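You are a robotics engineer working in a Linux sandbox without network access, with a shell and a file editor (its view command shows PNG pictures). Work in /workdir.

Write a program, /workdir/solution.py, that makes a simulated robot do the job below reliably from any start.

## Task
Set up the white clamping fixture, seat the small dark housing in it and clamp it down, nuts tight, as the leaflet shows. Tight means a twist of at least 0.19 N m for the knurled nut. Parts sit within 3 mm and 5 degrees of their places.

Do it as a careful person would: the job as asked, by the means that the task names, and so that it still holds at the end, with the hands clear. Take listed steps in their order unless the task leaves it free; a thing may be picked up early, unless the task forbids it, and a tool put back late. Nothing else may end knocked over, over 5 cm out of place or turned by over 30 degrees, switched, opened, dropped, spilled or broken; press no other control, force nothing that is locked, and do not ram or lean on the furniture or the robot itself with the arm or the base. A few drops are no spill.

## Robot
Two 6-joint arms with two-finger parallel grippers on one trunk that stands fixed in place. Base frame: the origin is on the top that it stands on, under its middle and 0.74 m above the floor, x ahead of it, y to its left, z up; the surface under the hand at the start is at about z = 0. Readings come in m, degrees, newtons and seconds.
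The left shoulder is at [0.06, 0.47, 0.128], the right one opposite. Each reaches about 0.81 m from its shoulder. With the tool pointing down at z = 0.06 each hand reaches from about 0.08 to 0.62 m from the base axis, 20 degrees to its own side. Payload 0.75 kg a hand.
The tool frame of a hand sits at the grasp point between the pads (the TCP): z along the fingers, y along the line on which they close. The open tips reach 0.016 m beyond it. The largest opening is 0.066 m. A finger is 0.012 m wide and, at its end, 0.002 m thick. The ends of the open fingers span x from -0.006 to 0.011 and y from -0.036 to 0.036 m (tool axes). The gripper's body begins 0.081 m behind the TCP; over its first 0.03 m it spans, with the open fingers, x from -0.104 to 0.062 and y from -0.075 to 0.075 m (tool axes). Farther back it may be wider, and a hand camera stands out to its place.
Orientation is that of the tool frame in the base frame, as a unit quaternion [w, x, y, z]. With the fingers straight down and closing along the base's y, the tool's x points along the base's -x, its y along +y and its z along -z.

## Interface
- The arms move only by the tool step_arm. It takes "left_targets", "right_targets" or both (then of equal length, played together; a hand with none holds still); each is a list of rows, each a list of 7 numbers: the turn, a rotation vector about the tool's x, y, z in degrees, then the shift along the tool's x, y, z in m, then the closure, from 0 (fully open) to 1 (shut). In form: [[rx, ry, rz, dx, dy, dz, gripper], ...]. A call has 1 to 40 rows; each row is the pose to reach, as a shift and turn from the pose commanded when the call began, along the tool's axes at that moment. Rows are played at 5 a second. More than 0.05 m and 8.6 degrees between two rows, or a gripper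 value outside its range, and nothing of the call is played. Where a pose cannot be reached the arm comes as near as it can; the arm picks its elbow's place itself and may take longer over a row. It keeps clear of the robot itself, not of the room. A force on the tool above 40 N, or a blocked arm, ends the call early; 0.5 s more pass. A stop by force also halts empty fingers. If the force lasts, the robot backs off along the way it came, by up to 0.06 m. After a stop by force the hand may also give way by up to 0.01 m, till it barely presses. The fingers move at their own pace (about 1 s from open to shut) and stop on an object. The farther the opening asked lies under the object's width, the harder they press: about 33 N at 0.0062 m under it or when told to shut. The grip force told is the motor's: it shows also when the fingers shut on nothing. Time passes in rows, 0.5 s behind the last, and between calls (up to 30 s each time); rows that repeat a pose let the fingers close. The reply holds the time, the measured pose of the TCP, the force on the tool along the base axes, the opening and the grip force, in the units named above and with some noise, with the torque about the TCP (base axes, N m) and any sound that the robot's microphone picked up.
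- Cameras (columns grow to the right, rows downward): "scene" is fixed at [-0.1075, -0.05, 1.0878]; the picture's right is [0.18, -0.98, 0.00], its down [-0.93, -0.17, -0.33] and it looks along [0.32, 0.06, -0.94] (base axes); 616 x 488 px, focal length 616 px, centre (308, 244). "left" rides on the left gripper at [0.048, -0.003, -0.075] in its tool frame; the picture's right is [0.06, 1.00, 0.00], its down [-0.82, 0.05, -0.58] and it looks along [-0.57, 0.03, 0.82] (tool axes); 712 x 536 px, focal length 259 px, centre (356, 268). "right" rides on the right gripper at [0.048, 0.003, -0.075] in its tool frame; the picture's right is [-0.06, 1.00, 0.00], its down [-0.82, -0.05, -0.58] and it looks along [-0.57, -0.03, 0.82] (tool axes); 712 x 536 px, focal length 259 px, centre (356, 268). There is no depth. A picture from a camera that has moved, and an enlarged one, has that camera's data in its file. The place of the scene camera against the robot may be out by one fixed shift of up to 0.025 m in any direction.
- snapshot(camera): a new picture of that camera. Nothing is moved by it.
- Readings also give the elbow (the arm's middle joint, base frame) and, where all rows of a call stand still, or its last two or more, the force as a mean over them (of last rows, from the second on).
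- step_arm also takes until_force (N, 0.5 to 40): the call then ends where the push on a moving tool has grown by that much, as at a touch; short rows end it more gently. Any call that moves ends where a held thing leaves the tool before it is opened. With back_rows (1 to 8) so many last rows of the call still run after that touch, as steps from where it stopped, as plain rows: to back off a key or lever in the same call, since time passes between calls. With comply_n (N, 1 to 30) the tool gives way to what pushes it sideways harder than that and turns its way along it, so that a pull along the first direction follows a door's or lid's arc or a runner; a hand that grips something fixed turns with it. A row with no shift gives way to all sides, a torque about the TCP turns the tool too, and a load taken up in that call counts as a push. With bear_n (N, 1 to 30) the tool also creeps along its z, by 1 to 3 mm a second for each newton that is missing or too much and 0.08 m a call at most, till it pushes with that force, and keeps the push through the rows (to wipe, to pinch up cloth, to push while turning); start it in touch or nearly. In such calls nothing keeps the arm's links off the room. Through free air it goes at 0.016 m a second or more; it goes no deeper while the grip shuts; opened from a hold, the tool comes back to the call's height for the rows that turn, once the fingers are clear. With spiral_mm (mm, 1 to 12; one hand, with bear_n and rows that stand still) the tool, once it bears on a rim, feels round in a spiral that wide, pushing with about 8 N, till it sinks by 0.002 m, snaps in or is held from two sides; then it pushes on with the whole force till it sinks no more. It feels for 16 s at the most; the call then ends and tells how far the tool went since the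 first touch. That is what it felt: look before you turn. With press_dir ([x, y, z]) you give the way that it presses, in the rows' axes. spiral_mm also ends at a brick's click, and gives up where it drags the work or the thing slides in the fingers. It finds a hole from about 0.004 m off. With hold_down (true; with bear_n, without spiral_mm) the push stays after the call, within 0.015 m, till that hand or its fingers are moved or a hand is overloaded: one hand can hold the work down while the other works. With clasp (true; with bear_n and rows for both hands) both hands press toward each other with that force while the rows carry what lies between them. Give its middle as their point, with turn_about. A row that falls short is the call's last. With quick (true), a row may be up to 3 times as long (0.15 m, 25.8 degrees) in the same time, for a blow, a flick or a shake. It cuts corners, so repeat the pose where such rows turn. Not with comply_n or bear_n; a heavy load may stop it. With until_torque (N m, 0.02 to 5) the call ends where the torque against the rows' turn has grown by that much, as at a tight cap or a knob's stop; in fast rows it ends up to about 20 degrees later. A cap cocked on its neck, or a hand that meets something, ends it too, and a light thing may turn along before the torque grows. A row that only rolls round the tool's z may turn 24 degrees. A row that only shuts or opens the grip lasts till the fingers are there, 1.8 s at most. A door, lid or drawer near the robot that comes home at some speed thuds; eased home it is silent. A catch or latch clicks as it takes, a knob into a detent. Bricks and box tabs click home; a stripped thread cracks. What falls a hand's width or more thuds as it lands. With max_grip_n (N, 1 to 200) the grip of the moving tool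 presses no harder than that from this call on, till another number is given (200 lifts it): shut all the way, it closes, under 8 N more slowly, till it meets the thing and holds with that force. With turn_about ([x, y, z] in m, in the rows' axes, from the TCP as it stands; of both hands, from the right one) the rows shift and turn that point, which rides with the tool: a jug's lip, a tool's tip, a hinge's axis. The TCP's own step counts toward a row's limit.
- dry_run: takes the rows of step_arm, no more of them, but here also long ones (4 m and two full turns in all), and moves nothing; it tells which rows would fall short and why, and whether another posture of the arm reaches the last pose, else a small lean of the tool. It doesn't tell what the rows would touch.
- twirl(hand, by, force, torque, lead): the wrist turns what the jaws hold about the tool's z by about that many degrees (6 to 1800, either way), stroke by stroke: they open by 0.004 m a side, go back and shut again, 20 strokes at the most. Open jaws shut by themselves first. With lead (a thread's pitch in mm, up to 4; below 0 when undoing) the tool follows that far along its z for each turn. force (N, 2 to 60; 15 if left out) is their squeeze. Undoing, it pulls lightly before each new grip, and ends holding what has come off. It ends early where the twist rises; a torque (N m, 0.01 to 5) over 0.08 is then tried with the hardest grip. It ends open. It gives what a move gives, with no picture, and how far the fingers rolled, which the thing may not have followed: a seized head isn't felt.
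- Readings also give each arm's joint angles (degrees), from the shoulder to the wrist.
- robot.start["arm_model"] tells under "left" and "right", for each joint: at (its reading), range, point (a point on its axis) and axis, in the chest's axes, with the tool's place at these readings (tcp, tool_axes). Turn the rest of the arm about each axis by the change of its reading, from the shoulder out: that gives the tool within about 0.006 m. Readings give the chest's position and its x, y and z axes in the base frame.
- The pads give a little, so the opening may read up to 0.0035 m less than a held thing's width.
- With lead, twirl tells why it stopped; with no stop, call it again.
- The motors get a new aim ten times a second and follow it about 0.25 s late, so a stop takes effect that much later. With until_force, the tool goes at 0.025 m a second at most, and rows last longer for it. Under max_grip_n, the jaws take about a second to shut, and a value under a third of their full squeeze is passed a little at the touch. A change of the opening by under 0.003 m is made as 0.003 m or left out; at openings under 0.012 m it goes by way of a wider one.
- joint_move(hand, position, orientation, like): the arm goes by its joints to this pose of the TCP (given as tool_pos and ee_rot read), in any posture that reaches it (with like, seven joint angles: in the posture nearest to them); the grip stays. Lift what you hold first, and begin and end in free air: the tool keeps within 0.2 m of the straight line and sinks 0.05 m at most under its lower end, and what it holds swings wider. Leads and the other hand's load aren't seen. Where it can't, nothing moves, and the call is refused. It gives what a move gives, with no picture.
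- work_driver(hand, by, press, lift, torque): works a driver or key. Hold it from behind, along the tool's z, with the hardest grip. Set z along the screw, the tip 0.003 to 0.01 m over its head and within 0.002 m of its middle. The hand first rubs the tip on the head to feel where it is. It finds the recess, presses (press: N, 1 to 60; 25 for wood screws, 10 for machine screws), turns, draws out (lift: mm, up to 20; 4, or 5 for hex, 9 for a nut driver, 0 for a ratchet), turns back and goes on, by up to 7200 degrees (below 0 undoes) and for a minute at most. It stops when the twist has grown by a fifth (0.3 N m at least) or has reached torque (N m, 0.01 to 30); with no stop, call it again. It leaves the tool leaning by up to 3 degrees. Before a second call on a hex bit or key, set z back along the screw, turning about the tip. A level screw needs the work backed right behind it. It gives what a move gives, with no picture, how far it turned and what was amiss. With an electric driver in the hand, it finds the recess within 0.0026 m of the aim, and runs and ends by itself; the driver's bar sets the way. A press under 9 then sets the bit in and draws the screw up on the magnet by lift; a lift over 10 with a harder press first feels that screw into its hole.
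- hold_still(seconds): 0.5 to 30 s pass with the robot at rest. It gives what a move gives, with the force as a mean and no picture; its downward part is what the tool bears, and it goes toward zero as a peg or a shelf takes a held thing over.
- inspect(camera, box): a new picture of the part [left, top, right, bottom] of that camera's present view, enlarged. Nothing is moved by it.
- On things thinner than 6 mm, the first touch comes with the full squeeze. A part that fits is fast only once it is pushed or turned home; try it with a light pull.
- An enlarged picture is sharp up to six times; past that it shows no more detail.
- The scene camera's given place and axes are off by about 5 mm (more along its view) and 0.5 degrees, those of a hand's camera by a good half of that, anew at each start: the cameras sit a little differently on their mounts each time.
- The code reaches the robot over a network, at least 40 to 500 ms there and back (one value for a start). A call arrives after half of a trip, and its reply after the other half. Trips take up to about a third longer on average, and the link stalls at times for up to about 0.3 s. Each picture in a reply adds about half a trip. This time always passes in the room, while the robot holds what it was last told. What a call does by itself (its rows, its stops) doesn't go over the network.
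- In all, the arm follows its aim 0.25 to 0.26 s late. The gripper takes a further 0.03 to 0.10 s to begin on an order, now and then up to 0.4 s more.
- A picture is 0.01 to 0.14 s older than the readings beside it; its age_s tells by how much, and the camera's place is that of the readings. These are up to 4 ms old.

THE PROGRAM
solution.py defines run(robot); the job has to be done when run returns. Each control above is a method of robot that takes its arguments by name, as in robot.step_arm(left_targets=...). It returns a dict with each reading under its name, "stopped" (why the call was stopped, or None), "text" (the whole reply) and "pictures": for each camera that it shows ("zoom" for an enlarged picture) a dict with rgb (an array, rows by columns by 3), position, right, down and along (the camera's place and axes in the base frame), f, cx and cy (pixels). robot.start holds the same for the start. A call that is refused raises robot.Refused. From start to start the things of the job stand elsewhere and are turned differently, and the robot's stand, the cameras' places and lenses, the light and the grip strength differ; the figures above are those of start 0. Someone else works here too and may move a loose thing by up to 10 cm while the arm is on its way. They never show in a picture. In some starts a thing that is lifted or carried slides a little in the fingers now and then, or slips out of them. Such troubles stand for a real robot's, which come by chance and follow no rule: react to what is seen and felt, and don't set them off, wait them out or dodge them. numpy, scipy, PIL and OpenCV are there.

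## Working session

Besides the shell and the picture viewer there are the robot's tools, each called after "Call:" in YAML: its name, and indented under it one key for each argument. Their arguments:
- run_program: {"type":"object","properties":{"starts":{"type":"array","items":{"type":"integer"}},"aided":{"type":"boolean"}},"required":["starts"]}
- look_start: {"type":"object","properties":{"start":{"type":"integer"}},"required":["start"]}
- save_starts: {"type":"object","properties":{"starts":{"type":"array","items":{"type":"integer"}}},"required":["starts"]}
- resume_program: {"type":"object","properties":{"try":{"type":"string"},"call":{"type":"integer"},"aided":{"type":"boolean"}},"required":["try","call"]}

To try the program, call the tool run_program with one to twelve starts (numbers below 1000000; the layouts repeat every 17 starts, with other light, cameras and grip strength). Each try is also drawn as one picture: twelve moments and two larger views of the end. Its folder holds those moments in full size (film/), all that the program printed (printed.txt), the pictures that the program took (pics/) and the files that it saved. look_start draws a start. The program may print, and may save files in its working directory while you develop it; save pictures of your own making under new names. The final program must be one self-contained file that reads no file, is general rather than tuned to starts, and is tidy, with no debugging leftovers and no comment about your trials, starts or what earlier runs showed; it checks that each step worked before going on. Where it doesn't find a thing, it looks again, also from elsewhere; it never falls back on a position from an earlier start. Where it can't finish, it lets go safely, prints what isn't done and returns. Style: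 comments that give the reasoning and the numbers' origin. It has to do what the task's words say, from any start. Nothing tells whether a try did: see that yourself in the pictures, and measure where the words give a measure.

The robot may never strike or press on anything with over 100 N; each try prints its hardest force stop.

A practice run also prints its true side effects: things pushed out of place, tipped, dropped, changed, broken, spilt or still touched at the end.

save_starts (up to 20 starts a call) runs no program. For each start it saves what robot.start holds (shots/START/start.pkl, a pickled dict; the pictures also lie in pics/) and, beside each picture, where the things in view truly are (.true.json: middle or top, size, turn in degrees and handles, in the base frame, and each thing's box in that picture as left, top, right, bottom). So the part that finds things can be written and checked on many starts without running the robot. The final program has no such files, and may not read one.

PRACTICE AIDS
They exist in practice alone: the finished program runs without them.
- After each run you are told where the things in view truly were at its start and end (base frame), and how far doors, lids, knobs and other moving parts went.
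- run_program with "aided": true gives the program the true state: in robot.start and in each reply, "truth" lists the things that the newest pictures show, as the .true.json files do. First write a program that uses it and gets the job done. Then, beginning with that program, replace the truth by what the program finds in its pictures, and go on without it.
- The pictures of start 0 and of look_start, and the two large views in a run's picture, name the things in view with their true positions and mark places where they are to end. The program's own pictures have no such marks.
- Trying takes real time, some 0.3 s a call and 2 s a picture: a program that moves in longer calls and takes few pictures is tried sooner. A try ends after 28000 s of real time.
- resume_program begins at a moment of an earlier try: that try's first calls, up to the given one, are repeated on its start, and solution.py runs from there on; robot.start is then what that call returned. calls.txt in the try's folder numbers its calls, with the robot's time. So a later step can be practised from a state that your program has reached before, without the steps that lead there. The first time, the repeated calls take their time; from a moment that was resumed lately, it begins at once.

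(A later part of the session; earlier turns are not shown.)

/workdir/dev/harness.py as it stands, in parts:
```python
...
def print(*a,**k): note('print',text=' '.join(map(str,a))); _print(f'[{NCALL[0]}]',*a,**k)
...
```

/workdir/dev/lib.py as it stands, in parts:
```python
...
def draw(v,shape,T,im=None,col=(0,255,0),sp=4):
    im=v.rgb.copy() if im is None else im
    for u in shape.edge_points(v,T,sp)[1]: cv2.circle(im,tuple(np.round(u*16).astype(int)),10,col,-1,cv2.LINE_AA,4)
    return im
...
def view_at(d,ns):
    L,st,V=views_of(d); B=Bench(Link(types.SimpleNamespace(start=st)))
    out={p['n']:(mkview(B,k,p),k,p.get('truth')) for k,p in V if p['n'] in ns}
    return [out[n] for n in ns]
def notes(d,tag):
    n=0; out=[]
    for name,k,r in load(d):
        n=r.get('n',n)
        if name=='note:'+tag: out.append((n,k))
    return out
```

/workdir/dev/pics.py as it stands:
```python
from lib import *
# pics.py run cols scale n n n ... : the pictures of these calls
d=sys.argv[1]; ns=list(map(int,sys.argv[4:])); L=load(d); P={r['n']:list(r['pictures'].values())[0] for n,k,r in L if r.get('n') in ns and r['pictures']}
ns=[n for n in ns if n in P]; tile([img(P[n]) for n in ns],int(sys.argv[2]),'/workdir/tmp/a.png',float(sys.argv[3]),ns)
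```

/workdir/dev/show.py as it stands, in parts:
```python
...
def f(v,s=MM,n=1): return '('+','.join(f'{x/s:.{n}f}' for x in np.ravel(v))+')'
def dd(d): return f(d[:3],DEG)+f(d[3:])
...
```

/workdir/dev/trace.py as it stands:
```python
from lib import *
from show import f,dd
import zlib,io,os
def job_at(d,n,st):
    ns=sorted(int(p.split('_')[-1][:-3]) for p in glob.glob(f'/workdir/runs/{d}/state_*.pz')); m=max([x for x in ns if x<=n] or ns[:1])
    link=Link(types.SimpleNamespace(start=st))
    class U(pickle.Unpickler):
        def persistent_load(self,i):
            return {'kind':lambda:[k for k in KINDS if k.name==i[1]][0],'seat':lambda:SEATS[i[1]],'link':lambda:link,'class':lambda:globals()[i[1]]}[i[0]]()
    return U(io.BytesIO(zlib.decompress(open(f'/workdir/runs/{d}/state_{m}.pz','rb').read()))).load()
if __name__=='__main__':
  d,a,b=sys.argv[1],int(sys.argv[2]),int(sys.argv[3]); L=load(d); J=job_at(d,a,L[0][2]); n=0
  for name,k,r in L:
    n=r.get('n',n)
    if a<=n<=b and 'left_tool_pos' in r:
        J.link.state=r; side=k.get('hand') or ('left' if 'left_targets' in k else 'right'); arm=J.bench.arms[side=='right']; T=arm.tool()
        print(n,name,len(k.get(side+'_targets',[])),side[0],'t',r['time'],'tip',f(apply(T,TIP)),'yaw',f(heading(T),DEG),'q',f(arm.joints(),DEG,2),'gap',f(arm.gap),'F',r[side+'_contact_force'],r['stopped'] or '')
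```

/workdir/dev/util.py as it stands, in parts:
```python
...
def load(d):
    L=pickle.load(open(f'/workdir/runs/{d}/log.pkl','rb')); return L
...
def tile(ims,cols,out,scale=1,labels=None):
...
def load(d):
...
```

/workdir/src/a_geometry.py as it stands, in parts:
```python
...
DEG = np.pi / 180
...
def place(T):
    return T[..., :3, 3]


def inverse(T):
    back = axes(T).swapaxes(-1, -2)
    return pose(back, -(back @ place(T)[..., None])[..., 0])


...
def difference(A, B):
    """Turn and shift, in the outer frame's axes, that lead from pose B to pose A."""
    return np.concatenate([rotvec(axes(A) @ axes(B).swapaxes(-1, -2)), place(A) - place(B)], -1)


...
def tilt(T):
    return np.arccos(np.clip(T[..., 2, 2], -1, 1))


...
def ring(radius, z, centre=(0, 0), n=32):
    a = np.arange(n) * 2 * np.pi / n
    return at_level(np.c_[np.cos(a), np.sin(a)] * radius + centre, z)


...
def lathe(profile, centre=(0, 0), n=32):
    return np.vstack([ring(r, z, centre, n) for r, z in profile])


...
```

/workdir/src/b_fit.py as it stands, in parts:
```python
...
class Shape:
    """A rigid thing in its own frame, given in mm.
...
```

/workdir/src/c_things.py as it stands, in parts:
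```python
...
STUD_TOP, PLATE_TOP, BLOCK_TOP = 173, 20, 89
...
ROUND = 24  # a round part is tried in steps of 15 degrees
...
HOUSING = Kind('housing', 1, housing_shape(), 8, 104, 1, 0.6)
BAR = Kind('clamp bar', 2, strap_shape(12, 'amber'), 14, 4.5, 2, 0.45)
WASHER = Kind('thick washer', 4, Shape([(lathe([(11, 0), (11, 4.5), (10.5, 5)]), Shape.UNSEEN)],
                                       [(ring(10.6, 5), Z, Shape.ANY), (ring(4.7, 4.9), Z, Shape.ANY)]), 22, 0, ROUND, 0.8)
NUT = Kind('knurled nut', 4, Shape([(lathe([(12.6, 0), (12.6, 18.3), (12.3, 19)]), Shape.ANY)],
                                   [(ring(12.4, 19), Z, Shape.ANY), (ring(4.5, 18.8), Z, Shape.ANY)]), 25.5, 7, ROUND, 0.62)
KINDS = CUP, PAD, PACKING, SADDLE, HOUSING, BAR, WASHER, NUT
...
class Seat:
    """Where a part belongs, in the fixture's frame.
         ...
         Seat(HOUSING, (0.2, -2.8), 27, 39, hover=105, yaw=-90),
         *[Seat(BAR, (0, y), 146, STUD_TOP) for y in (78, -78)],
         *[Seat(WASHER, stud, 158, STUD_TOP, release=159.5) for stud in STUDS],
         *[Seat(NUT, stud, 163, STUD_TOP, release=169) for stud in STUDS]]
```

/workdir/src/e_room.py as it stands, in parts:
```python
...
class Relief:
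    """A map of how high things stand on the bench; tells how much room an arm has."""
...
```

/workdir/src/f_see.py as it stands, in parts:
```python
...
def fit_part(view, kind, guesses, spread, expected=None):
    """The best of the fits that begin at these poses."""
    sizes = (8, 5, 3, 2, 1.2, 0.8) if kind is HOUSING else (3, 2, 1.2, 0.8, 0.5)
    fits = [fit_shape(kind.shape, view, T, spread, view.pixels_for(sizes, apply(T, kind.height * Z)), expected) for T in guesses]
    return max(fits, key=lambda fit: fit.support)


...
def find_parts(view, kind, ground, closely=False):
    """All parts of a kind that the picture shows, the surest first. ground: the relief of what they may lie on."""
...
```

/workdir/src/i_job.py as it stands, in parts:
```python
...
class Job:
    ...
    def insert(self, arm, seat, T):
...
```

```bash
cd /workdir/dev; python show.py 012_start10 116 410 | grep -v " trim " | cut -c1-150
```

```text
116 confirm nose pad sup 0.27 err (6.3,6.5,-0.2)(-0.5,-0.2,0.3) n 322
116 print unconfirmed nose pad 0.27 [109.1 112.6  -2.8  -0.5  -0.2   0.3]
116 checkpoint seat left 15 t 226.3
118 pick packing piece moved (0.0,-0.2,0.1)(0.4,-0.1,0.1) at (297,6,0) slant 0
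121 grip packing piece off (-0.1,0.0,0.0)(0.9,-1.7,-0.7) gap 13.2 F 32.7
124 load packing piece change (0.2,0.3,-0.4)(-0.4,0.2,1.5) sup 0.83 gap 13.2
124 plan packing piece right cost 0.3 relay 2.9 slant 0
126 load packing piece change (-0.2,1.1,-0.0)(0.4,0.0,-0.9) sup 0.79 gap 13.2
127 aim packing piece local (0.0,-0.1,0.0)(0.2,-0.0,0.2) sup 0.93 n 391
130 enter packing piece short 1.2 off (0.3,0.1,0.2)(-0.4,-0.2,76.2) F [0.7, 0.6, 0.5]
131 seated packing piece short 2.6 off (0.1,0.0,0.0)(-0.1,-0.8,6.6) F [0.1, -0.2, 0.4]
136 confirm packing piece sup 0.80 err (-0.5,0.8,-0.0)(-0.6,-1.0,-0.9) n 304
136 checkpoint seat left 14 t 262.0
138 pick packing piece moved (-0.0,-0.1,0.0)(0.4,0.1,0.1) at (246,-60,0) slant 0
141 grip packing piece off (-0.0,-0.3,-0.1)(1.2,-2.5,-0.6) gap 13.2 F 33.1
144 load packing piece change (0.7,1.1,-0.1)(0.4,-0.0,0.0) sup 0.77 gap 13.2
144 plan packing piece right cost 0.4 relay 2.8 slant 1
146 load packing piece change (-0.1,0.4,-0.1)(-0.8,0.1,0.7) sup 0.79 gap 13.2
147 aim packing piece local (0.1,-0.0,0.0)(-0.2,0.1,0.4) sup 0.87 n 352
150 enter packing piece short 0.4 off (0.2,0.1,0.2)(-0.0,0.1,75.4) F [-0.1, 0.2, 0.1]
151 seated packing piece short -0.5 off (-0.0,0.1,0.0)(-0.6,-0.2,3.5) F [-0.4, 0.3, 0.3]
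156 confirm packing piece sup 0.88 err (0.2,0.6,-0.8)(-0.5,-0.2,0.2) n 305
156 checkpoint seat left 13 t 297.9
158 pick vee saddle moved (0.2,-0.2,-0.0)(0.4,-0.2,0.1) at (206,-164,0) slant 0
162 grip vee saddle off (0.6,0.1,-0.2)(5.2,-1.2,-0.1) gap 13.3 F 33.1
165 load vee saddle change (-0.2,1.5,-0.1)(0.1,0.1,0.5) sup 0.75 gap 13.3
165 plan vee saddle right cost 0.4 relay 2.8 slant 2
167 load vee saddle change (0.1,-2.7,0.1)(-1.3,-0.1,1.1) sup 0.70 gap 13.3
168 aim vee saddle local (0.0,-0.0,0.1)(0.3,0.2,0.6) sup 0.92 n 326
170 enter vee saddle short -0.8 off (0.3,-0.1,0.0)(0.5,-0.0,68.2) F [-0.1, 0.1, 1.3]
171 seated vee saddle short 0.3 off (0.0,-0.0,-0.0)(0.0,-0.4,2.3) F [1.0, 0.3, 1.8]
176 confirm vee saddle sup 0.70 err (-0.1,-0.5,-0.1)(-0.4,-0.5,0.6) n 337
176 checkpoint seat left 12 t 336.7
178 pick vee saddle moved (0.2,-0.2,0.2)(1.9,1.2,1.4) at (467,-167,1) slant 15
180 pick vee saddle moved (-0.5,1.7,-0.6)(-1.6,-0.6,-1.3) at (465,-168,0) slant 19
184 grip vee saddle off (-0.2,-1.4,0.1)(2.8,-0.1,0.2) gap 13.3 F 32.5
187 load vee saddle change (-1.2,0.8,-0.1)(-0.0,0.2,0.3) sup 0.74 gap 13.3
187 plan vee saddle right cost 2.0 relay 2.8 slant 19
189 load vee saddle change (-0.5,0.3,0.2)(-0.0,0.1,-0.1) sup 0.77 gap 13.3
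190 aim vee saddle local (0.2,-0.1,0.0)(0.5,0.5,-0.5) sup 0.75 n 194
195 enter vee saddle short 7.6 off (0.3,-1.5,0.3)(0.2,0.4,76.6) F [-7.9, -1.9, 16.5]
197 load vee saddle change (0.4,2.4,0.0)(0.2,-0.1,-0.1) sup 0.77 gap 13.3
198 aim vee saddle local (0.1,-0.1,0.0)(0.5,0.2,-0.8) sup 0.81 n 185
200 enter vee saddle short 0.5 off (-0.2,-0.0,-0.2)(-0.6,-0.1,69.5) F [0.8, 0.2, 0.7]
201 seated vee saddle short 0.5 off (-0.1,-0.1,0.2)(-0.8,-0.1,2.5) F [-1.0, 0.4, 4.7]
206 confirm vee saddle sup 0.67 err (0.0,0.9,0.3)(-0.7,0.1,0.9) n 321
206 checkpoint seat left 11 t 389.6
208 pick housing moved (0.7,0.3,0.0)(-0.3,0.8,-1.2) at (351,-427,8) slant 0
211 grip housing off (0.2,0.0,0.2)(-0.4,0.3,-0.7) gap 6.5 F 32.5
214 load housing change (6.2,-1.5,0.6)(-3.1,-12.8,5.3) sup 0.90 gap 5.8
214 plan housing right cost 1.0 relay 2.6 slant 7
216 load housing change (0.5,0.2,0.0)(0.4,-1.2,-0.2) sup 0.75 gap 5.8
217 aim housing local (-0.0,0.0,-0.0)(0.2,0.3,0.5) sup 0.87 n 128
219 load housing change (0.7,-0.2,0.0)(-0.3,-1.5,-0.7) sup 0.80 gap 5.8
223 enter housing short 1.1 off (-0.0,0.5,-0.1)(-0.1,0.2,4.1) F [1.3, 1.5, -4.0]
224 seated housing short -1.3 off (0.0,0.2,-0.0)(-0.3,-0.1,-0.8) F [2.5, 2.5, -4.7]
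229 confirm housing sup 0.89 err (0.1,0.2,0.2)(-0.7,0.6,-0.0) n 482
229 checkpoint seat left 10 t 429.9
231 pick clamp bar moved (5.0,-2.3,-0.2)(-0.0,2.0,1.9) at (218,-530,2) slant 0
234 grip clamp bar off (0.2,0.1,-0.3)(-0.3,1.5,-0.8) gap 13.5 F 33.2
237 load clamp bar change (-0.3,-1.4,0.1)(-0.4,-0.0,0.8) sup 0.76 gap 13.5
237 plan clamp bar right cost 0.2 relay 2.7 slant 2
239 load clamp bar change (0.3,1.9,-0.1)(0.0,0.0,-0.3) sup 0.83 gap 13.5
240 aim clamp bar local (-0.1,-0.0,0.0)(-0.1,-0.0,-0.0) sup 0.89 n 323
245 enter clamp bar short 1.4 off (0.1,-0.3,0.2)(0.3,0.4,19.4) F [0.3, -0.9, -0.1]
246 seated clamp bar short -0.4 off (0.3,0.0,0.0)(-0.1,0.5,0.1) F [-0.3, -1.1, -0.1]
251 confirm clamp bar sup 0.87 err (-0.5,1.9,-0.2)(-0.5,0.2,-1.1) n 291
251 checkpoint seat left 9 t 468.8
253 pick clamp bar moved (0.2,0.2,0.0)(-0.3,-0.1,0.2) at (468,-317,0) slant 6
256 grip clamp bar off (-0.3,0.2,0.1)(-1.7,0.3,-1.7) gap 13.5 F 33.4
259 load clamp bar change (-1.9,2.7,0.4)(0.6,0.3,-1.2) sup 0.78 gap 13.5
259 plan clamp bar right cost 0.3 relay 2.6 slant 4
261 load clamp bar change (1.4,-2.0,-0.3)(-0.3,-0.2,1.2) sup 0.87 gap 13.5
262 aim clamp bar local (0.2,0.0,0.0)(0.2,0.3,0.6) sup 0.96 n 303
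267 enter clamp bar short 0.3 off (-0.1,0.5,0.3)(0.2,-0.1,18.3) F [-1.4, 1.0, 0.8]
268 seated clamp bar short 0.8 off (-0.2,0.2,0.1)(0.2,-0.3,1.3) F [-1.1, -0.3, 1.7]
273 confirm clamp bar sup 0.91 err (0.3,-1.8,0.1)(-0.4,-0.1,-0.9) n 296
273 checkpoint seat left 8 t 505.9
275 print Trying again: the thick washer is not where it was seen.
279 pick thick washer moved (-0.0,0.1,2.5)(-0.2,-0.0,0.0) at (217,42,0) slant 3
284 grip thick washer off (-0.1,0.1,0.5)(-0.8,-0.3,-1.0) gap 19.3 F 33.5
287 load thick washer change (0.2,-0.2,0.2)(-0.7,0.0,1.7) sup 0.80 gap 19.3
287 plan thick washer right cost 0.2 relay 2.6 slant 3
289 load thick washer change (1.5,-0.7,1.3)(0.8,-0.2,-0.9) sup 0.96 gap 19.3
290 aim thick washer local (-0.0,0.0,0.1)(0.5,0.1,0.2) sup 0.83 n 138
295 enter thick washer short 1.0 off (0.6,0.1,-0.0)(-0.1,-0.2,7.0) F [-1.0, -0.1, 1.5]
296 seated thick washer short -0.1 off (-0.2,0.1,-0.2)(-0.1,0.2,1.4) F [-2.0, 0.0, 1.6]
301 confirm thick washer sup 0.89 err (0.3,3.9,-0.1)(-0.8,1.6,0.7) n 282
301 checkpoint seat left 7 t 553.2
303 pick thick washer moved (-0.1,-0.1,-0.8)(0.5,1.1,1.2) at (380,61,1) slant 9
308 grip thick washer off (1.0,0.4,-0.2)(3.0,-0.4,-1.4) gap 20.6 F 33.7
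311 load thick washer change (-0.4,0.3,-0.3)(-1.2,0.1,0.3) sup 0.94 gap 20.6
311 plan thick washer right cost 0.9 relay 2.7 slant 14
313 load thick washer change (-0.1,0.1,1.3)(0.4,-0.0,-0.4) sup 0.97 gap 20.6
314 aim thick washer local (-0.0,0.0,-0.0)(0.3,-0.1,0.6) sup 0.97 n 160
319 enter thick washer short 0.5 off (-0.2,-0.2,-0.1)(-0.5,-0.0,6.5) F [0.8, 1.0, 0.3]
320 seated thick washer short 0.4 off (-0.0,-0.2,-0.0)(-0.6,-0.3,1.9) F [-0.5, 1.0, 2.0]
325 confirm thick washer sup 0.84 err (-1.3,3.2,1.0)(-0.2,0.1,3.7) n 281
325 checkpoint seat left 6 t 590.9
327 pick thick washer moved (0.0,-0.1,0.4)(0.0,-0.1,0.2) at (334,92,0) slant 13
333 grip thick washer off (-0.7,-0.0,0.2)(-0.7,-0.6,-0.6) gap 20.4 F 33.2
336 load thick washer change (-0.2,-0.1,-0.2)(0.9,-0.0,0.4) sup 0.95 gap 20.3
336 plan thick washer right cost 0.6 relay 2.6 slant 12
338 load thick washer change (-4.6,2.9,-1.6)(0.9,0.1,-1.4) sup 0.81 gap 20.3
339 aim thick washer local (0.0,-0.1,0.0)(0.1,0.0,0.7) sup 1.00 n 170
344 enter thick washer short -0.4 off (0.3,0.1,0.0)(0.3,0.1,5.6) F [1.9, 0.6, 2.1]
345 seated thick washer short -0.5 off (0.3,0.2,-0.1)(0.2,0.2,1.0) F [1.5, 0.4, 2.0]
350 confirm thick washer sup 0.81 err (-6.2,2.3,-0.4)(0.5,-0.8,0.5) n 284
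350 checkpoint seat left 5 t 630.5
361 pick thick washer moved (-0.1,-0.1,0.4)(0.2,-0.1,0.9) at (160,-286,1) slant 0
367 grip thick washer off (0.0,-0.2,-0.1)(-0.5,0.5,-0.7) gap 20.8 F 32.9
370 load thick washer change (-0.6,-0.7,-0.8)(-0.5,0.0,1.5) sup 0.77 gap 20.8
370 plan thick washer right cost 0.2 relay 2.7 slant 1
372 load thick washer change (-0.9,0.3,1.1)(0.1,0.1,-0.3) sup 0.75 gap 20.8
373 aim thick washer local (0.1,0.1,0.1)(-0.1,0.2,0.7) sup 0.97 n 231
377 enter thick washer short 1.2 off (-0.1,-0.3,-0.5)(-0.9,0.4,7.2) F [1.5, 0.1, 0.3]
378 seated thick washer short 2.0 off (-0.0,-0.4,-0.1)(-0.6,0.9,3.5) F [0.6, -0.3, 0.9]
383 confirm thick washer sup 0.82 err (-2.5,-3.2,-0.8)(-1.5,-1.7,1.2) n 278
383 checkpoint seat left 4 t 681.5
385 pick knurled nut moved (-0.1,0.3,-6.1)(-0.5,0.4,0.1) at (238,-246,0) slant 0
391 grip knurled nut off (-0.0,0.3,0.1)(-1.1,-1.8,-0.7) gap 23.2 F 33.3
394 load knurled nut change (-0.5,-3.1,1.0)(-3.8,0.3,4.1) sup 0.64 gap 23.2
394 plan knurled nut right cost 0.2 relay 2.5 slant 3
396 load knurled nut change (0.8,2.5,1.3)(1.5,-0.3,-0.9) sup 0.60 gap 23.2
397 aim knurled nut local (-0.1,-0.1,0.1)(-0.0,-0.3,0.6) sup 0.93 n 142
400 enter knurled nut short -0.3 off (-0.0,-0.4,0.1)(1.0,-0.6,5.7) F [0.4, 0.4, 5.6]
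400 seated knurled nut short -0.3 off (-0.0,-0.4,0.1)(1.0,-0.6,5.7) F [0.4, 0.4, 5.6]
400 checkpoint nut left 4 t 713.4
401 twirl the grip shut on nothing
401 print the grip shut on nothing {'stopped': 'the grip shut on nothing', 'time': 735.8, 'fingers rolled': 240.0, 'strokes': 2}
406 confirm knurled nut sup 0.26 err (-3.1,0.8,-0.7)(1.7,4.6,-18.2) n 454
406 print unconfirmed knurled nut 0.26 [-53.6  13.8 -12.4   1.7   4.6 -18.2]
406 checkpoint seat left 3 t 741.0
409 print Trying again: the knurled nut is not where it was seen.
```

View /workdir/runs/012_start10/film.png

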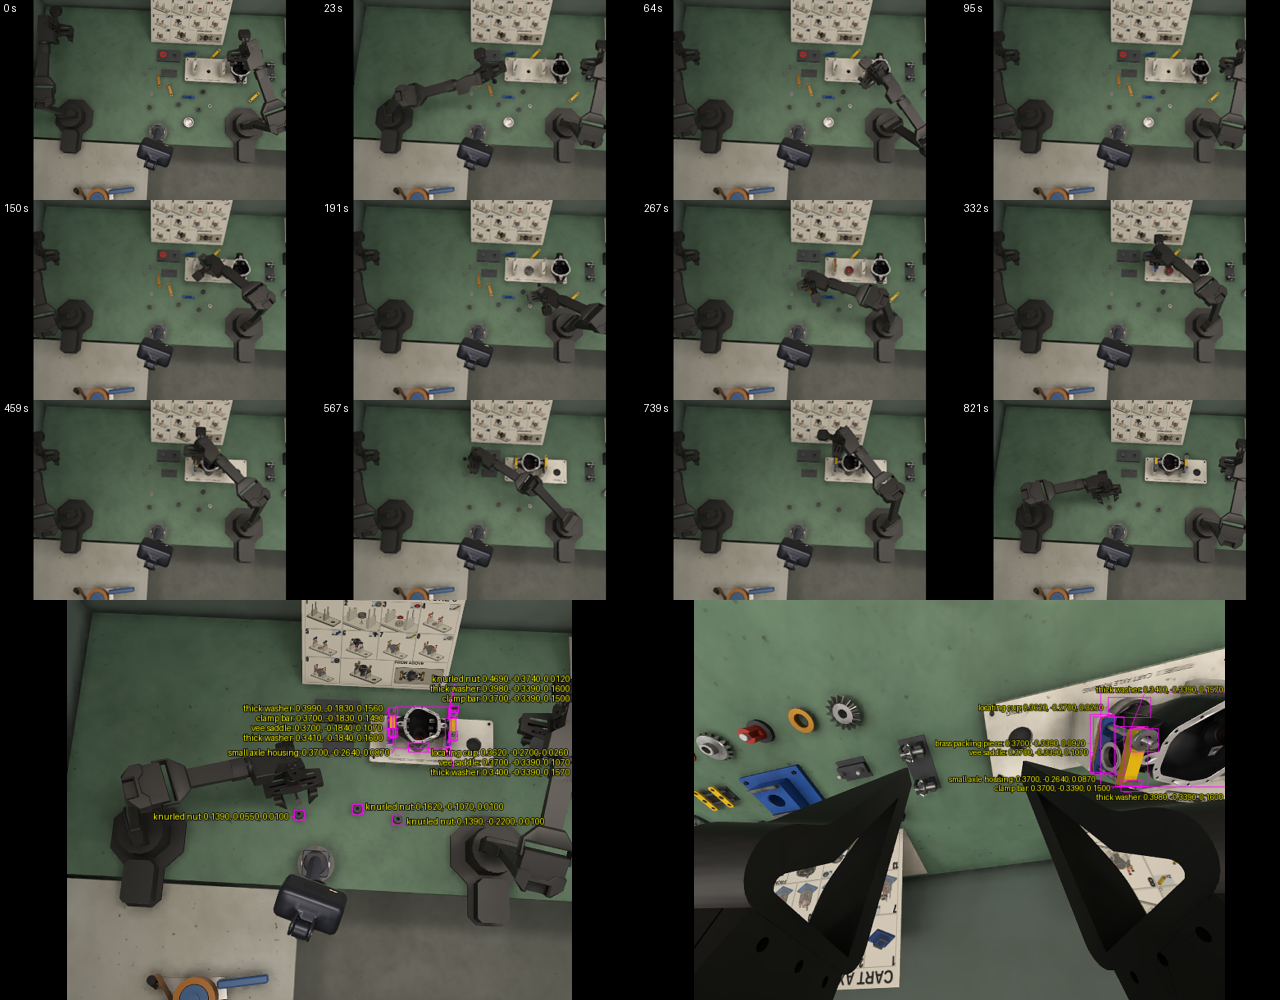

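```bash
cd /workdir/dev; python trace.py 012_start10 395 403; python - <<'E'
from lib import *
d='012_start10'
for n,k,r in load(d):
    if n=='twirl': print(r['text'][:900])
V=view_at(d,[385,394,396,409,413,275]); Ld=dict(notes(d,'load')); P=dict(notes(d,'pick'))
ims=[draw(V[0][0],NUT.shape,P[385]['after'],sp=8),draw(V[1][0],NUT.shape,V[1][1]['tool']@Ld[394]['after'],sp=8),draw(V[2][0],NUT.shape,V[2][1]['tool']@Ld[396]['after'],sp=8),V[3][0].rgb,V[4][0].rgb,V[5][0].rgb]
tile(ims,3,'../tmp/a.png',.85)
E
python show.py 012_start10 407 414 found;python show.py 012_start10 274 276 found
```

```text
395 step_arm 13 r t 706.4 tip (401.4,-196.2,202.5) yaw (-45.1) q (40.52,14.40,72.83,-0.11,89.09,-90.91) gap (23.2) F [-2.4, -1.7, -2.8] 
398 step_arm 6 r t 709.9 tip (398.0,-194.0,187.7) yaw (-45.1) q (39.87,14.92,74.82,2.23,87.62,-91.45) gap (23.2) F [0.3, 0.7, 0.1] 
399 step_arm 2 r t 711.2 tip (399.2,-194.2,187.1) yaw (-45.1) q (39.79,14.93,74.93,2.14,87.29,-91.54) gap (23.2) F [0.4, 0.9, 0.9] 
400 step_arm 6 r t 713.4 tip (399.8,-194.8,178.9) yaw (-45.0) q (39.78,15.20,76.09,1.93,86.17,-91.61) gap (23.2) F [0.4, 0.4, 5.6] 
401 twirl 0 r t 735.8 tip (399.4,-195.2,175.8) yaw (-104.8) q (39.66,16.14,75.33,1.79,86.49,-31.91) gap (0.0) F [1.2, 1.0, 0.5] the grip shut on nothing
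402 step_arm 1 r t 737.1 tip (397.2,-196.7,175.7) yaw (-104.8) q (39.69,16.13,75.37,1.78,87.14,-31.90) gap (7.9) F [-1.0, -1.4, -0.6] 
403 step_arm 5 r t 739.1 tip (397.9,-195.4,209.7) yaw (-104.8) q (39.66,16.08,68.92,2.02,92.93,-32.05) gap (7.9) F [1.4, 0.8, 0.1] 
time: 735.8
left_tool_pos: [0.2711, 0.5288, 0.279]
left_ee_rot: [-0.013, -0.077, 0.997, 0.024]
left_contact_force: [-0.4, -0.3, -0.3]
left_mean force: [-0.03, -0.01, 0.16]
left_moment: [0.0, -0.02, 0.02]
left_finger_gap: 0.066
left_grasp_force: 0.0
left_joint angles: [-12.8, -24.9, 0.0, 104.7, -3.1, 101.3, -4.6]
left_elbow: [-0.0111, 0.4538, 0.4249]
right_tool_pos: [0.4007, -0.1796, 0.1924]
right_ee_rot: [0.017, -0.584, 0.811, 0.017]
right_contact_force: [1.2, 1.0, 0.5]
right_mean force: [1.48, 0.9, 0.9]
right_moment: [-0.04, 0.01, 0.03]
right_finger_gap: 0.0
right_grasp_force: 0.1
right_joint angles: [39.7, 16.1, 0.0, 75.3, 1.8, 86.5, -31.9]
right_elbow: [0.168, -0.38, 0.4]
chest position: [-0.0001, -0.0001, 0.1281]
chest axes: [[1.0, 0.0, 0.0], [0.0, 1.0, 0.0], [0.0, 0.0, 1.0]]
fingers rolled: 240.0
strokes: 2
stopped: the grip shut on nothing
409 found knurled nut (136,-224,0) tilt 0 sup 0.57 match 0.75
413 found knurled nut (160,-111,0) tilt 0 sup 0.55 match 0.69
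275 found thick washer (160,-286,1) tilt 0 sup 0.74 match 0.76
```

View /workdir/tmp/a.png

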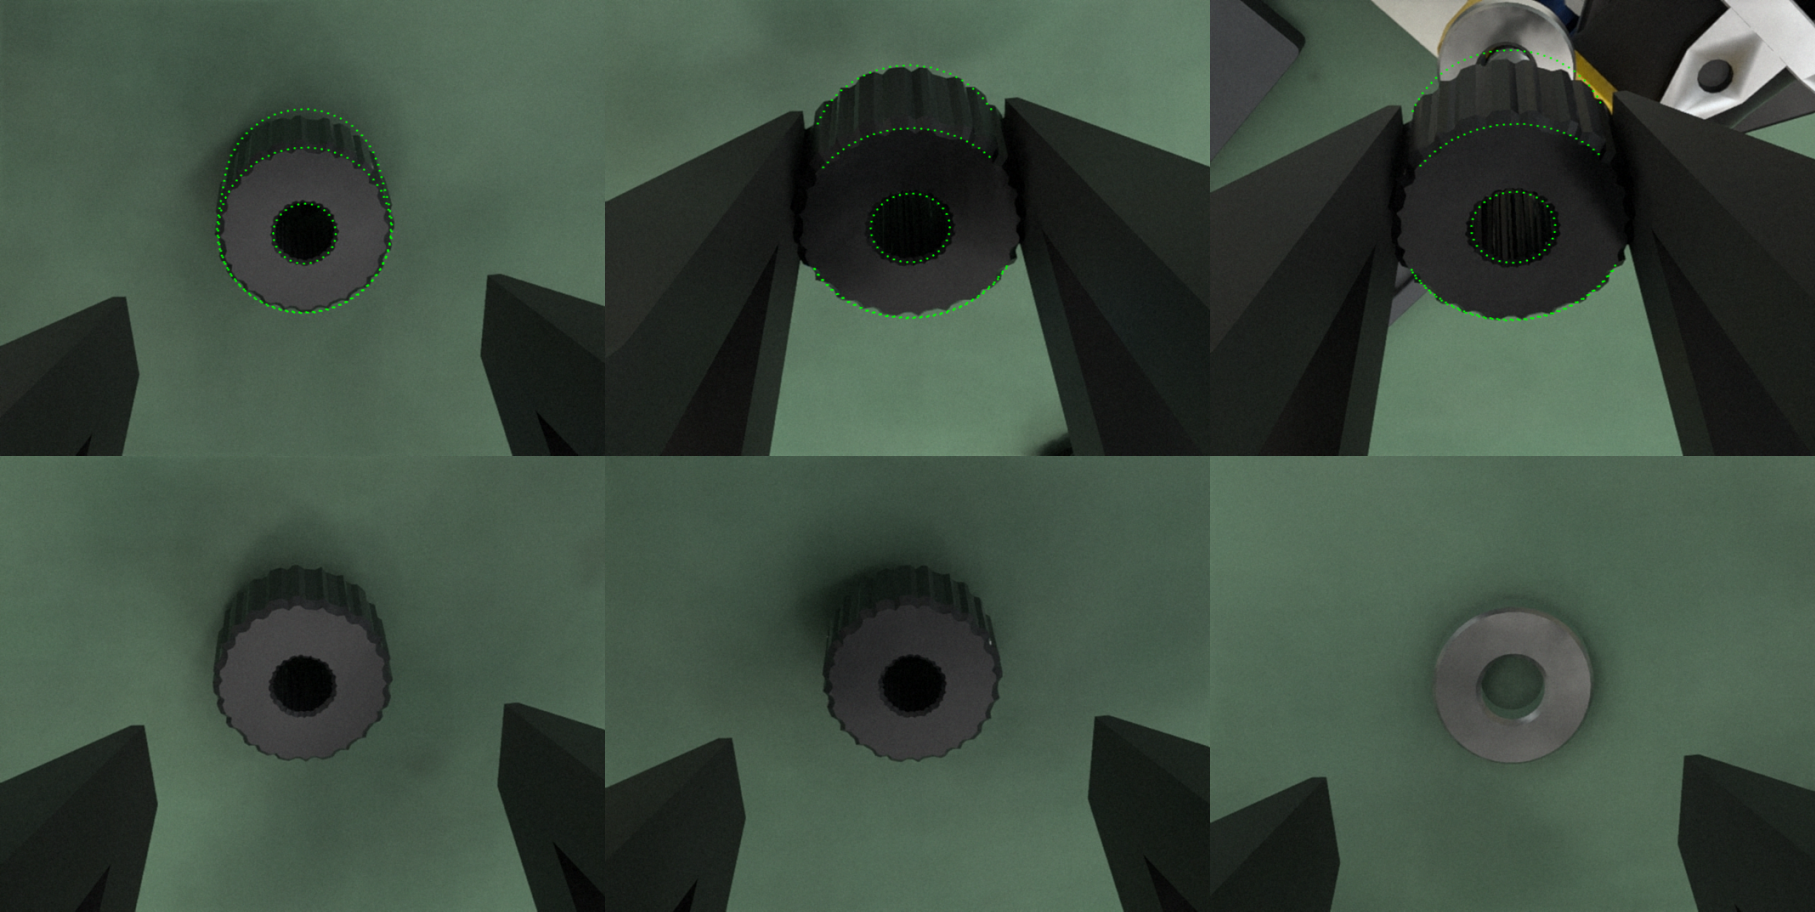

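```bash
cd /workdir/dev; python show.py 012_start13 41 70 | cut -c1-150; python show.py 012_start13 200 296 | grep -v " trim " | cut -c1-150; python trace.py 012_start13 205 216;  python trace.py 012_start13 262 292; python pics.py 012_start13 4 0.6 43 56 57 58 59 60 61 209 210 211 266 267 268 269 270 271 272 276 277 278 284 285 286 294
```

```text
41 checkpoint seat left 17 t 76.0
43 print Trying again: the locating cup is not where it was seen.
56 pick locating cup moved (0.0,-0.0,-0.5)(-0.0,0.5,0.3) at (162,229,0) slant 13
57 trim (-0.42)(0.04,-2.14)
58 trim (0.20)(0.91,0.16)
59 trim (0.19)(0.04,0.40)
61 grip locating cup off (-0.3,-0.0,-0.4)(-1.8,-0.0,-2.2) gap 53.4 F 33.0
62 step_arm stopped in row 6 (left hand): the held thing left the tool; the commanded pose is now the measured one
62 print Trying again: the locating cup slipped out of the hand (stopped in row 6 (left hand): the held thing left the tool; the commanded pose is now
201 enter vee saddle short 0.4 off (-0.3,0.2,-0.0)(-0.8,0.4,69.4) F [3.2, -3.3, 0.2]
202 seated vee saddle short 2.6 off (0.0,0.0,-0.0)(0.5,-0.1,4.6) F [-0.5, -0.9, 0.4]
207 confirm vee saddle sup 0.69 err (-0.4,0.5,-0.1)(-0.0,0.2,0.8) n 343
207 checkpoint seat left 12 t 329.0
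209 pick vee saddle moved (-0.1,-0.1,0.0)(0.8,0.2,0.7) at (212,431,1) slant 3
214 step_arm stopped in row 1 (left hand): the force on the tool passed its limit at 40 N (the readings are from after the stop); the commanded pose i
214 grip vee saddle off (-0.0,0.2,-0.3)(-1.8,-0.4,0.0) gap 23.0 F 0.2
214 print Trying again: the fingers shut to 23 mm on the vee saddle.
219 pick vee saddle moved (0.1,0.0,-1.1)(0.0,0.4,-0.2) at (212,432,0) slant 3
224 step_arm stopped in row 1 (left hand): the force on the tool passed its limit at 40 N (the readings are from after the stop); the commanded pose i
224 grip vee saddle off (-0.0,0.3,-0.3)(-1.2,-0.4,0.3) gap 13.5 F 33.1
227 load vee saddle change (1.1,1.3,0.6)(-0.8,-0.3,-0.6) sup 0.65 gap 13.5
227 plan vee saddle left cost inf relay 3.1 slant 2
230 load vee saddle change (-0.5,0.4,0.2)(0.4,0.1,1.8) sup 0.74 gap 13.5
236 pick vee saddle moved (0.2,0.7,-179.6)(-0.6,1.2,0.3) at (242,-68,0) slant 6
240 grip vee saddle off (0.1,0.8,0.2)(-0.3,-2.5,0.2) gap 13.5 F 33.4
243 load vee saddle change (0.1,1.2,-0.1)(0.2,-0.1,-0.1) sup 0.77 gap 13.5
243 plan vee saddle right cost 0.5 relay 3.1 slant 6
245 load vee saddle change (-0.6,1.9,-0.0)(0.3,0.2,-0.2) sup 0.70 gap 13.5
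246 aim vee saddle local (-0.0,0.0,-0.0)(-0.1,0.1,-0.1) sup 0.87 n 402
252 enter vee saddle short 5.6 off (0.8,-0.4,-0.1)(-0.2,-0.4,74.6) F [1.9, 5.9, 1.5]
254 load vee saddle change (0.1,0.0,0.1)(0.0,-0.0,-0.0) sup 0.68 gap 13.5
255 aim vee saddle local (-0.1,0.0,0.0)(-0.4,-0.1,-0.0) sup 0.89 n 375
257 enter vee saddle short 0.6 off (0.1,0.0,-0.0)(-0.5,0.3,69.6) F [4.3, 5.5, 2.3]
258 seated vee saddle short 2.5 off (0.2,-0.1,0.1)(-0.8,-0.0,4.5) F [0.7, 0.5, 0.8]
263 confirm vee saddle sup 0.67 err (-0.0,0.7,-0.0)(-0.5,0.2,0.6) n 401
263 checkpoint seat left 11 t 416.8
265 pick housing moved (-0.0,-0.0,0.1)(-0.4,-0.8,-1.5) at (369,-205,0) slant 0
269 grip housing off (0.4,-0.4,-0.1)(0.1,-0.6,-0.8) gap 7.4 F 33.4
272 load housing change (-10.9,-1.5,-0.2)(-3.1,22.0,8.8) sup 0.91 gap 6.1
272 plan housing right cost inf relay 2.7 slant 11
272 print Trying again: no place to put the housing down.
275 load housing change (-1.2,-0.0,0.0)(-0.1,3.1,-1.7) sup 0.88 gap 6.1
280 pick housing moved (-0.2,0.2,-0.2)(-0.5,1.1,0.1) at (220,-278,0) slant 0
283 grip housing off (0.1,-0.1,-0.1)(-0.1,-0.3,-0.2) gap 7.4 F 33.0
286 load housing change (-10.8,-0.1,-0.1)(0.0,22.0,8.6) sup 0.90 gap 6.1
286 plan housing right cost inf relay 2.7 slant 11
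286 print Trying again: no place to put the housing down.
289 load housing change (-1.2,-0.2,0.1)(-0.4,3.2,-2.0) sup 0.88 gap 6.1
294 print Trying again: the housing is not where it was seen.
205 step_arm 1 l t 329.0 tip (373.1,116.6,200.3) yaw (-179.8) q (-47.79,24.39,58.18,-0.59,99.19,-46.54) gap (65.7) F [-0.6, -0.4, 0.6] 
208 step_arm 16 l t 333.9 tip (211.1,430.7,46.1) yaw (-170.4) q (-11.89,-27.00,149.48,-2.33,61.85,-19.41) gap (27.7) F [1.7, -1.6, 0.9] 
210 step_arm 2 l t 335.9 tip (208.8,431.7,27.5) yaw (-170.5) q (-11.83,-24.43,152.07,-2.33,56.77,-19.09) gap (27.7) F [0.6, -0.5, 2.0] 
211 step_arm 2 l t 336.9 tip (209.7,431.6,26.4) yaw (-170.5) q (-11.82,-24.10,152.09,-2.32,56.33,-19.09) gap (27.7) F [-1.1, 0.2, 1.0] 
212 step_arm 2 l t 337.9 tip (209.8,431.4,25.6) yaw (-170.5) q (-11.82,-23.82,152.09,-2.36,56.16,-19.12) gap (27.7) F [-1.4, -0.3, 0.4] 
213 step_arm 7 l t 339.9 tip (208.5,432.1,0.7) yaw (-170.6) q (-11.68,-18.93,154.80,-2.52,48.68,-18.63) gap (27.4) F [-6.1, 1.1, 25.2] 
214 step_arm 1 l t 340.8 tip (209.0,430.8,1.0) yaw (-170.7) q (-11.99,-19.00,154.77,-2.66,48.58,-18.68) gap (23.0) F [0.7, -0.3, 0.7] stopped in row 1 (left hand): the force on the tool passed its limit at 40 N (the readings are from after the stop); the commanded pose is now the measured one
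215 step_arm 1 l t 342.3 tip (208.7,431.0,1.0) yaw (-170.7) q (-11.99,-18.99,154.77,-2.60,48.68,-18.70) gap (42.9) F [-0.8, 1.1, -1.2] 
216 step_arm 5 l t 343.9 tip (209.0,431.5,30.9) yaw (-170.4) q (-11.99,-24.98,151.63,-2.22,57.76,-19.42) gap (42.9) F [-0.4, 0.4, -2.1] 
264 step_arm 8 r t 419.8 tip (376.9,-164.5,151.1) yaw (165.1) q (44.28,17.03,78.62,-1.38,84.60,60.02) gap (65.9) F [2.4, 3.0, 1.1] 
266 step_arm 5 r t 422.4 tip (376.8,-165.8,123.5) yaw (165.1) q (44.29,17.70,82.97,-1.62,79.66,60.04) gap (29.8) F [0.5, 0.9, 0.9] 
267 step_arm 2 r t 423.4 tip (377.7,-164.3,122.8) yaw (165.1) q (44.29,17.71,83.07,-1.50,79.07,60.03) gap (29.8) F [0.1, 1.4, 1.7] 
268 step_arm 6 r t 425.3 tip (377.9,-164.2,103.9) yaw (165.1) q (44.27,18.50,85.60,-1.46,75.67,60.01) gap (29.8) F [1.0, 0.4, 1.8] 
269 step_arm 1 r t 426.5 tip (377.8,-164.6,103.2) yaw (165.1) q (44.27,18.51,85.71,-1.52,75.61,60.01) gap (7.4) F [1.0, 0.5, 6.6] 
270 step_arm 6 r t 428.3 tip (376.5,-171.1,109.5) yaw (164.7) q (43.84,18.29,84.84,-1.68,78.23,59.99) gap (6.1) F [-0.4, -3.6, -9.2] 
271 step_arm 5 r t 429.9 tip (374.3,-172.4,129.3) yaw (164.6) q (43.81,17.87,81.62,-1.47,83.03,60.00) gap (6.1) F [0.6, -0.2, -8.5] 
273 step_arm 5 r t 432.2 tip (373.7,-171.6,155.7) yaw (164.7) q (43.87,17.49,77.11,-1.33,88.30,59.91) gap (6.1) F [0.1, -0.2, -8.0] 
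274 step_arm 9 r t 434.9 tip (214.9,-239.2,131.7) yaw (-176.2) q (59.89,-6.04,112.90,-6.14,82.33,57.82) gap (6.1) F [1.0, 2.1, -5.2] 
276 step_arm 7 r t 437.1 tip (214.4,-241.3,103.8) yaw (-175.8) q (60.61,-3.69,116.20,-7.33,78.00,58.89) gap (6.1) F [0.7, 1.2, -2.3] 
277 step_arm 1 r t 438.6 tip (214.4,-241.5,103.8) yaw (-175.8) q (60.62,-3.68,116.20,-7.38,78.06,58.90) gap (15.0) F [-0.3, -1.4, -0.3] 
278 step_arm 5 r t 440.2 tip (214.5,-242.1,135.6) yaw (-175.9) q (60.60,-6.10,112.38,-7.35,83.91,58.42) gap (15.0) F [0.2, 0.1, -1.7] 
279 step_arm 6 r t 442.3 tip (214.7,-238.3,151.2) yaw (-175.3) q (56.67,-13.38,115.87,-1.71,77.47,52.80) gap (65.5) F [0.5, 2.5, 0.4] 
281 step_arm 5 r t 444.6 tip (214.8,-237.3,123.1) yaw (-175.5) q (56.67,-11.32,119.47,-1.59,72.38,53.01) gap (29.6) F [-0.2, 1.8, 0.6] 
282 step_arm 6 r t 446.4 tip (214.6,-237.6,104.2) yaw (-175.6) q (56.59,-10.21,122.19,-1.48,68.37,53.01) gap (29.6) F [-0.9, 0.3, 1.7] 
283 step_arm 1 r t 447.7 tip (214.4,-237.4,103.8) yaw (-175.6) q (56.58,-10.11,122.19,-1.40,68.36,52.99) gap (7.4) F [-0.3, 0.2, 9.1] 
284 step_arm 6 r t 449.5 tip (214.1,-240.0,114.8) yaw (-175.8) q (56.43,-10.80,120.65,-1.52,71.35,53.01) gap (6.1) F [0.0, -0.9, -7.4] 
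285 step_arm 5 r t 451.1 tip (213.2,-240.7,140.8) yaw (-176.0) q (56.41,-12.08,116.71,-1.40,77.23,53.13) gap (6.1) F [-0.5, 0.4, -8.7] 
287 step_arm 5 r t 453.2 tip (211.9,-242.3,169.0) yaw (-176.0) q (56.39,-13.63,112.69,-1.35,82.79,53.11) gap (6.1) F [0.5, -0.7, -7.6] 
288 step_arm 7 r t 455.4 tip (204.9,-243.5,131.5) yaw (-161.0) q (63.58,-8.74,115.87,-8.99,80.69,47.11) gap (6.1) F [0.2, 0.1, -5.4] 
290 step_arm 7 r t 457.7 tip (204.9,-244.1,104.4) yaw (-160.4) q (64.19,-6.58,119.25,-9.99,75.88,48.11) gap (6.1) F [0.4, 0.8, -2.6] 
291 step_arm 1 r t 459.0 tip (205.0,-245.2,104.6) yaw (-160.4) q (64.47,-6.52,119.25,-10.50,76.20,48.55) gap (15.0) F [-0.4, -0.7, 0.0] 
292 step_arm 5 r t 460.6 tip (205.8,-244.9,138.0) yaw (-160.2) q (64.49,-8.89,114.94,-10.48,82.42,47.44) gap (15.0) F [-0.4, -1.0, -2.5] 
```

View /workdir/tmp/a.png

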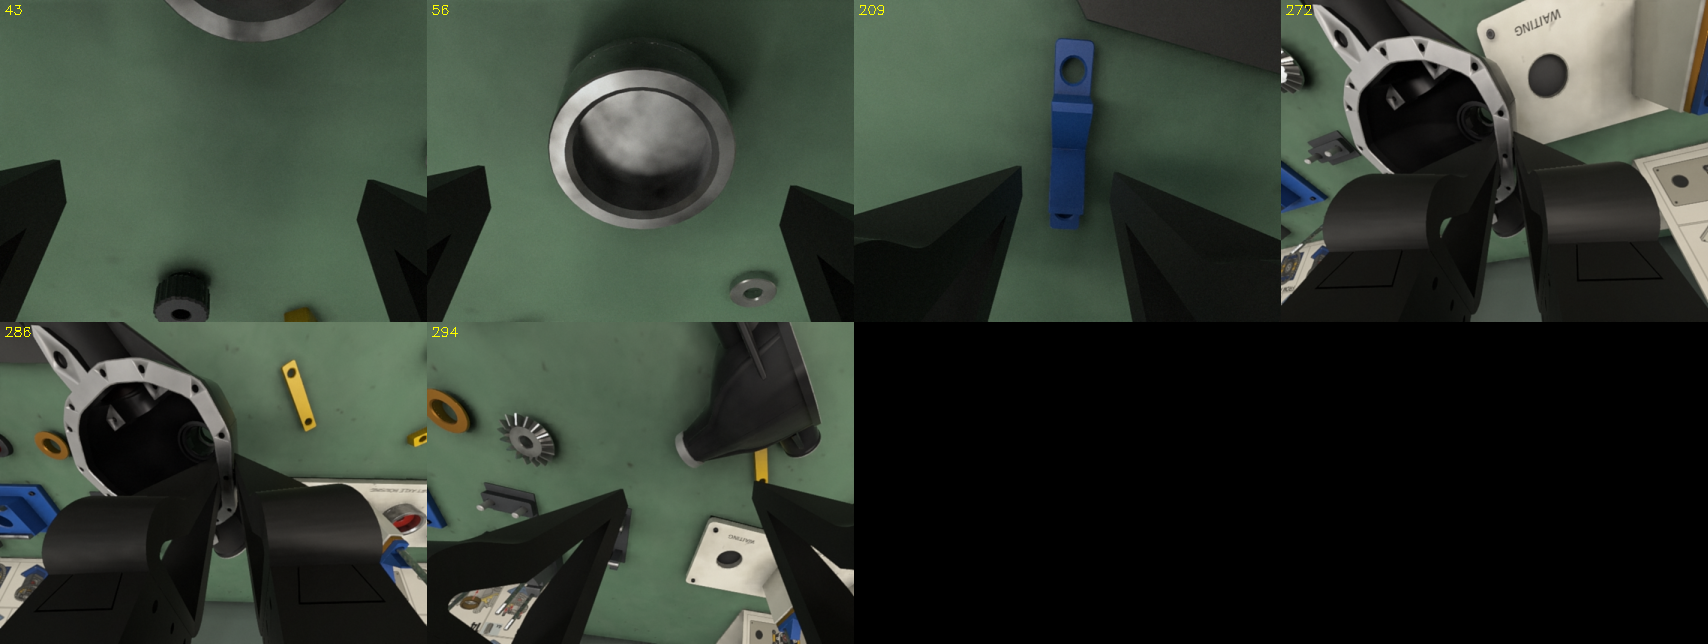

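```bash
cd /workdir; python - <<'E'
import sys; sys.path.insert(0,'dev'); from ed import *
sub('c_things.py',"Shape([(lathe([(12.6, 0), (12.6, 18.3), (12.3, 19)]), Shape.ANY)],\n                                   [(ring(12.4, 19), Z, Shape.ANY), (ring(4.5, 18.8), Z, Shape.ANY)]), 25.5, 7, ROUND, 0.62)",
"Shape([(lathe([(12.5, 4), (12.5, 18.3), (12, 19)]), Shape.ANY), (lathe([(9, 0), (9, 4)]), Shape.UNSEEN)],\n                                   [(ring(12, 19), Z, Shape.ANY), (ring(4.6, 18.8), Z, Shape.ANY)]), 25.5, 7, ROUND, 0.62)",
"Seat(BAR, (0, y), 146, STUD_TOP)","Seat(BAR, (0, y), 143.5, STUD_TOP, release=144.5)","Seat(WASHER, stud, 158, STUD_TOP, release=159.5)","Seat(WASHER, stud, 155.5, STUD_TOP, release=159)","Seat(NUT, stud, 163, STUD_TOP, release=169)","Seat(NUT, stud, 160.5, STUD_TOP, release=169)")
sub('f_see.py',"sizes = (8, 5, 3, 2, 1.2, 0.8) if kind is HOUSING else (3, 2, 1.2, 0.8, 0.5)","sizes = {HOUSING: (8, 5, 3, 2, 1.2, 0.8), NUT: (3, 2, 1.5, 1.2), WASHER: (3, 2, 1.2, 0.8)}.get(kind, (3, 2, 1.2, 0.8, 0.6))")
E
cd dev; python - <<'E'
from lib import *
from show import f,dd
d='012_start10'
V=view_at(d,[385,394,396,409,413,275]); Ld=dict(notes(d,'load')); P=dict(notes(d,'pick')); g=Relief([])
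ims=[]
for j in (0,3,4,5):
    k=NUT if j<5 else WASHER
    p=find_parts(V[j][0],k,g,True); print([(f(place(q.T)),q.score) for q in p])
    if p:
        ft=fit_part(V[j][0],k,[p[0].T],[.1,.1,.1,.005,.005,.005]); print('  free',f(place(ft.T)),tilt(ft.T)/DEG,ft.support); ims.append(draw(V[j][0],k.shape,p[0].T,sp=8))
for j in (1,2):
    T=V[j][1]['tool']@Ld[394]['before']; 
    for sp in ([.02,.02,.02,.001,.001,.001],[.1,.1,.1,.003,.003,.003]):
        ft=fit_part(V[j][0],NUT,[T],sp); print(dd(difference(inverse(V[j][1]['tool'])@ft.T,Ld[394]['before'])),ft.support,f(place(inverse(V[j][1]['tool'])@ft.T)))
    ims.append(draw(V[j][0],NUT.shape,ft.T,sp=8))
tile([i[30:400,150:560] for i in ims],3,'../tmp/a.png',1.2)
E
```

```text
[('(238.6,-246.8,0.9)', np.float64(0.7006649253256033))]
  free (238.5,-246.9,1.1) 0.868743642466304 0.9347258485639687
[('(135.7,-224.0,0.8)', np.float64(0.7253119002574335))]
  free (135.9,-224.2,1.1) 0.8217767156817293 0.9289473684210526
[('(160.0,-111.0,0.2)', np.float64(0.6609966911767658))]
  free (160.0,-111.0,0.2) 0.595781394284157 0.9
[('(159.9,-286.0,0.8)', np.float64(0.6504356715737319))]
  free (160.0,-285.5,0.1) 4.951456985738792 0.8634146341463415
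(-0.2,0.7,0.4)(-0.4,0.2,0.7) 0.9596273291925466 (-0.4,0.1,23.0)
(-0.2,0.9,-0.1)(-0.5,0.2,0.9) 0.9690402476780186 (-0.5,0.1,23.2)
(-0.0,0.6,1.0)(-0.3,0.1,0.7) 0.8908554572271387 (-0.4,0.1,23.0)
(-0.1,0.7,5.3)(-0.4,0.2,0.9) 0.8941176470588236 (-0.5,0.1,23.2)
```

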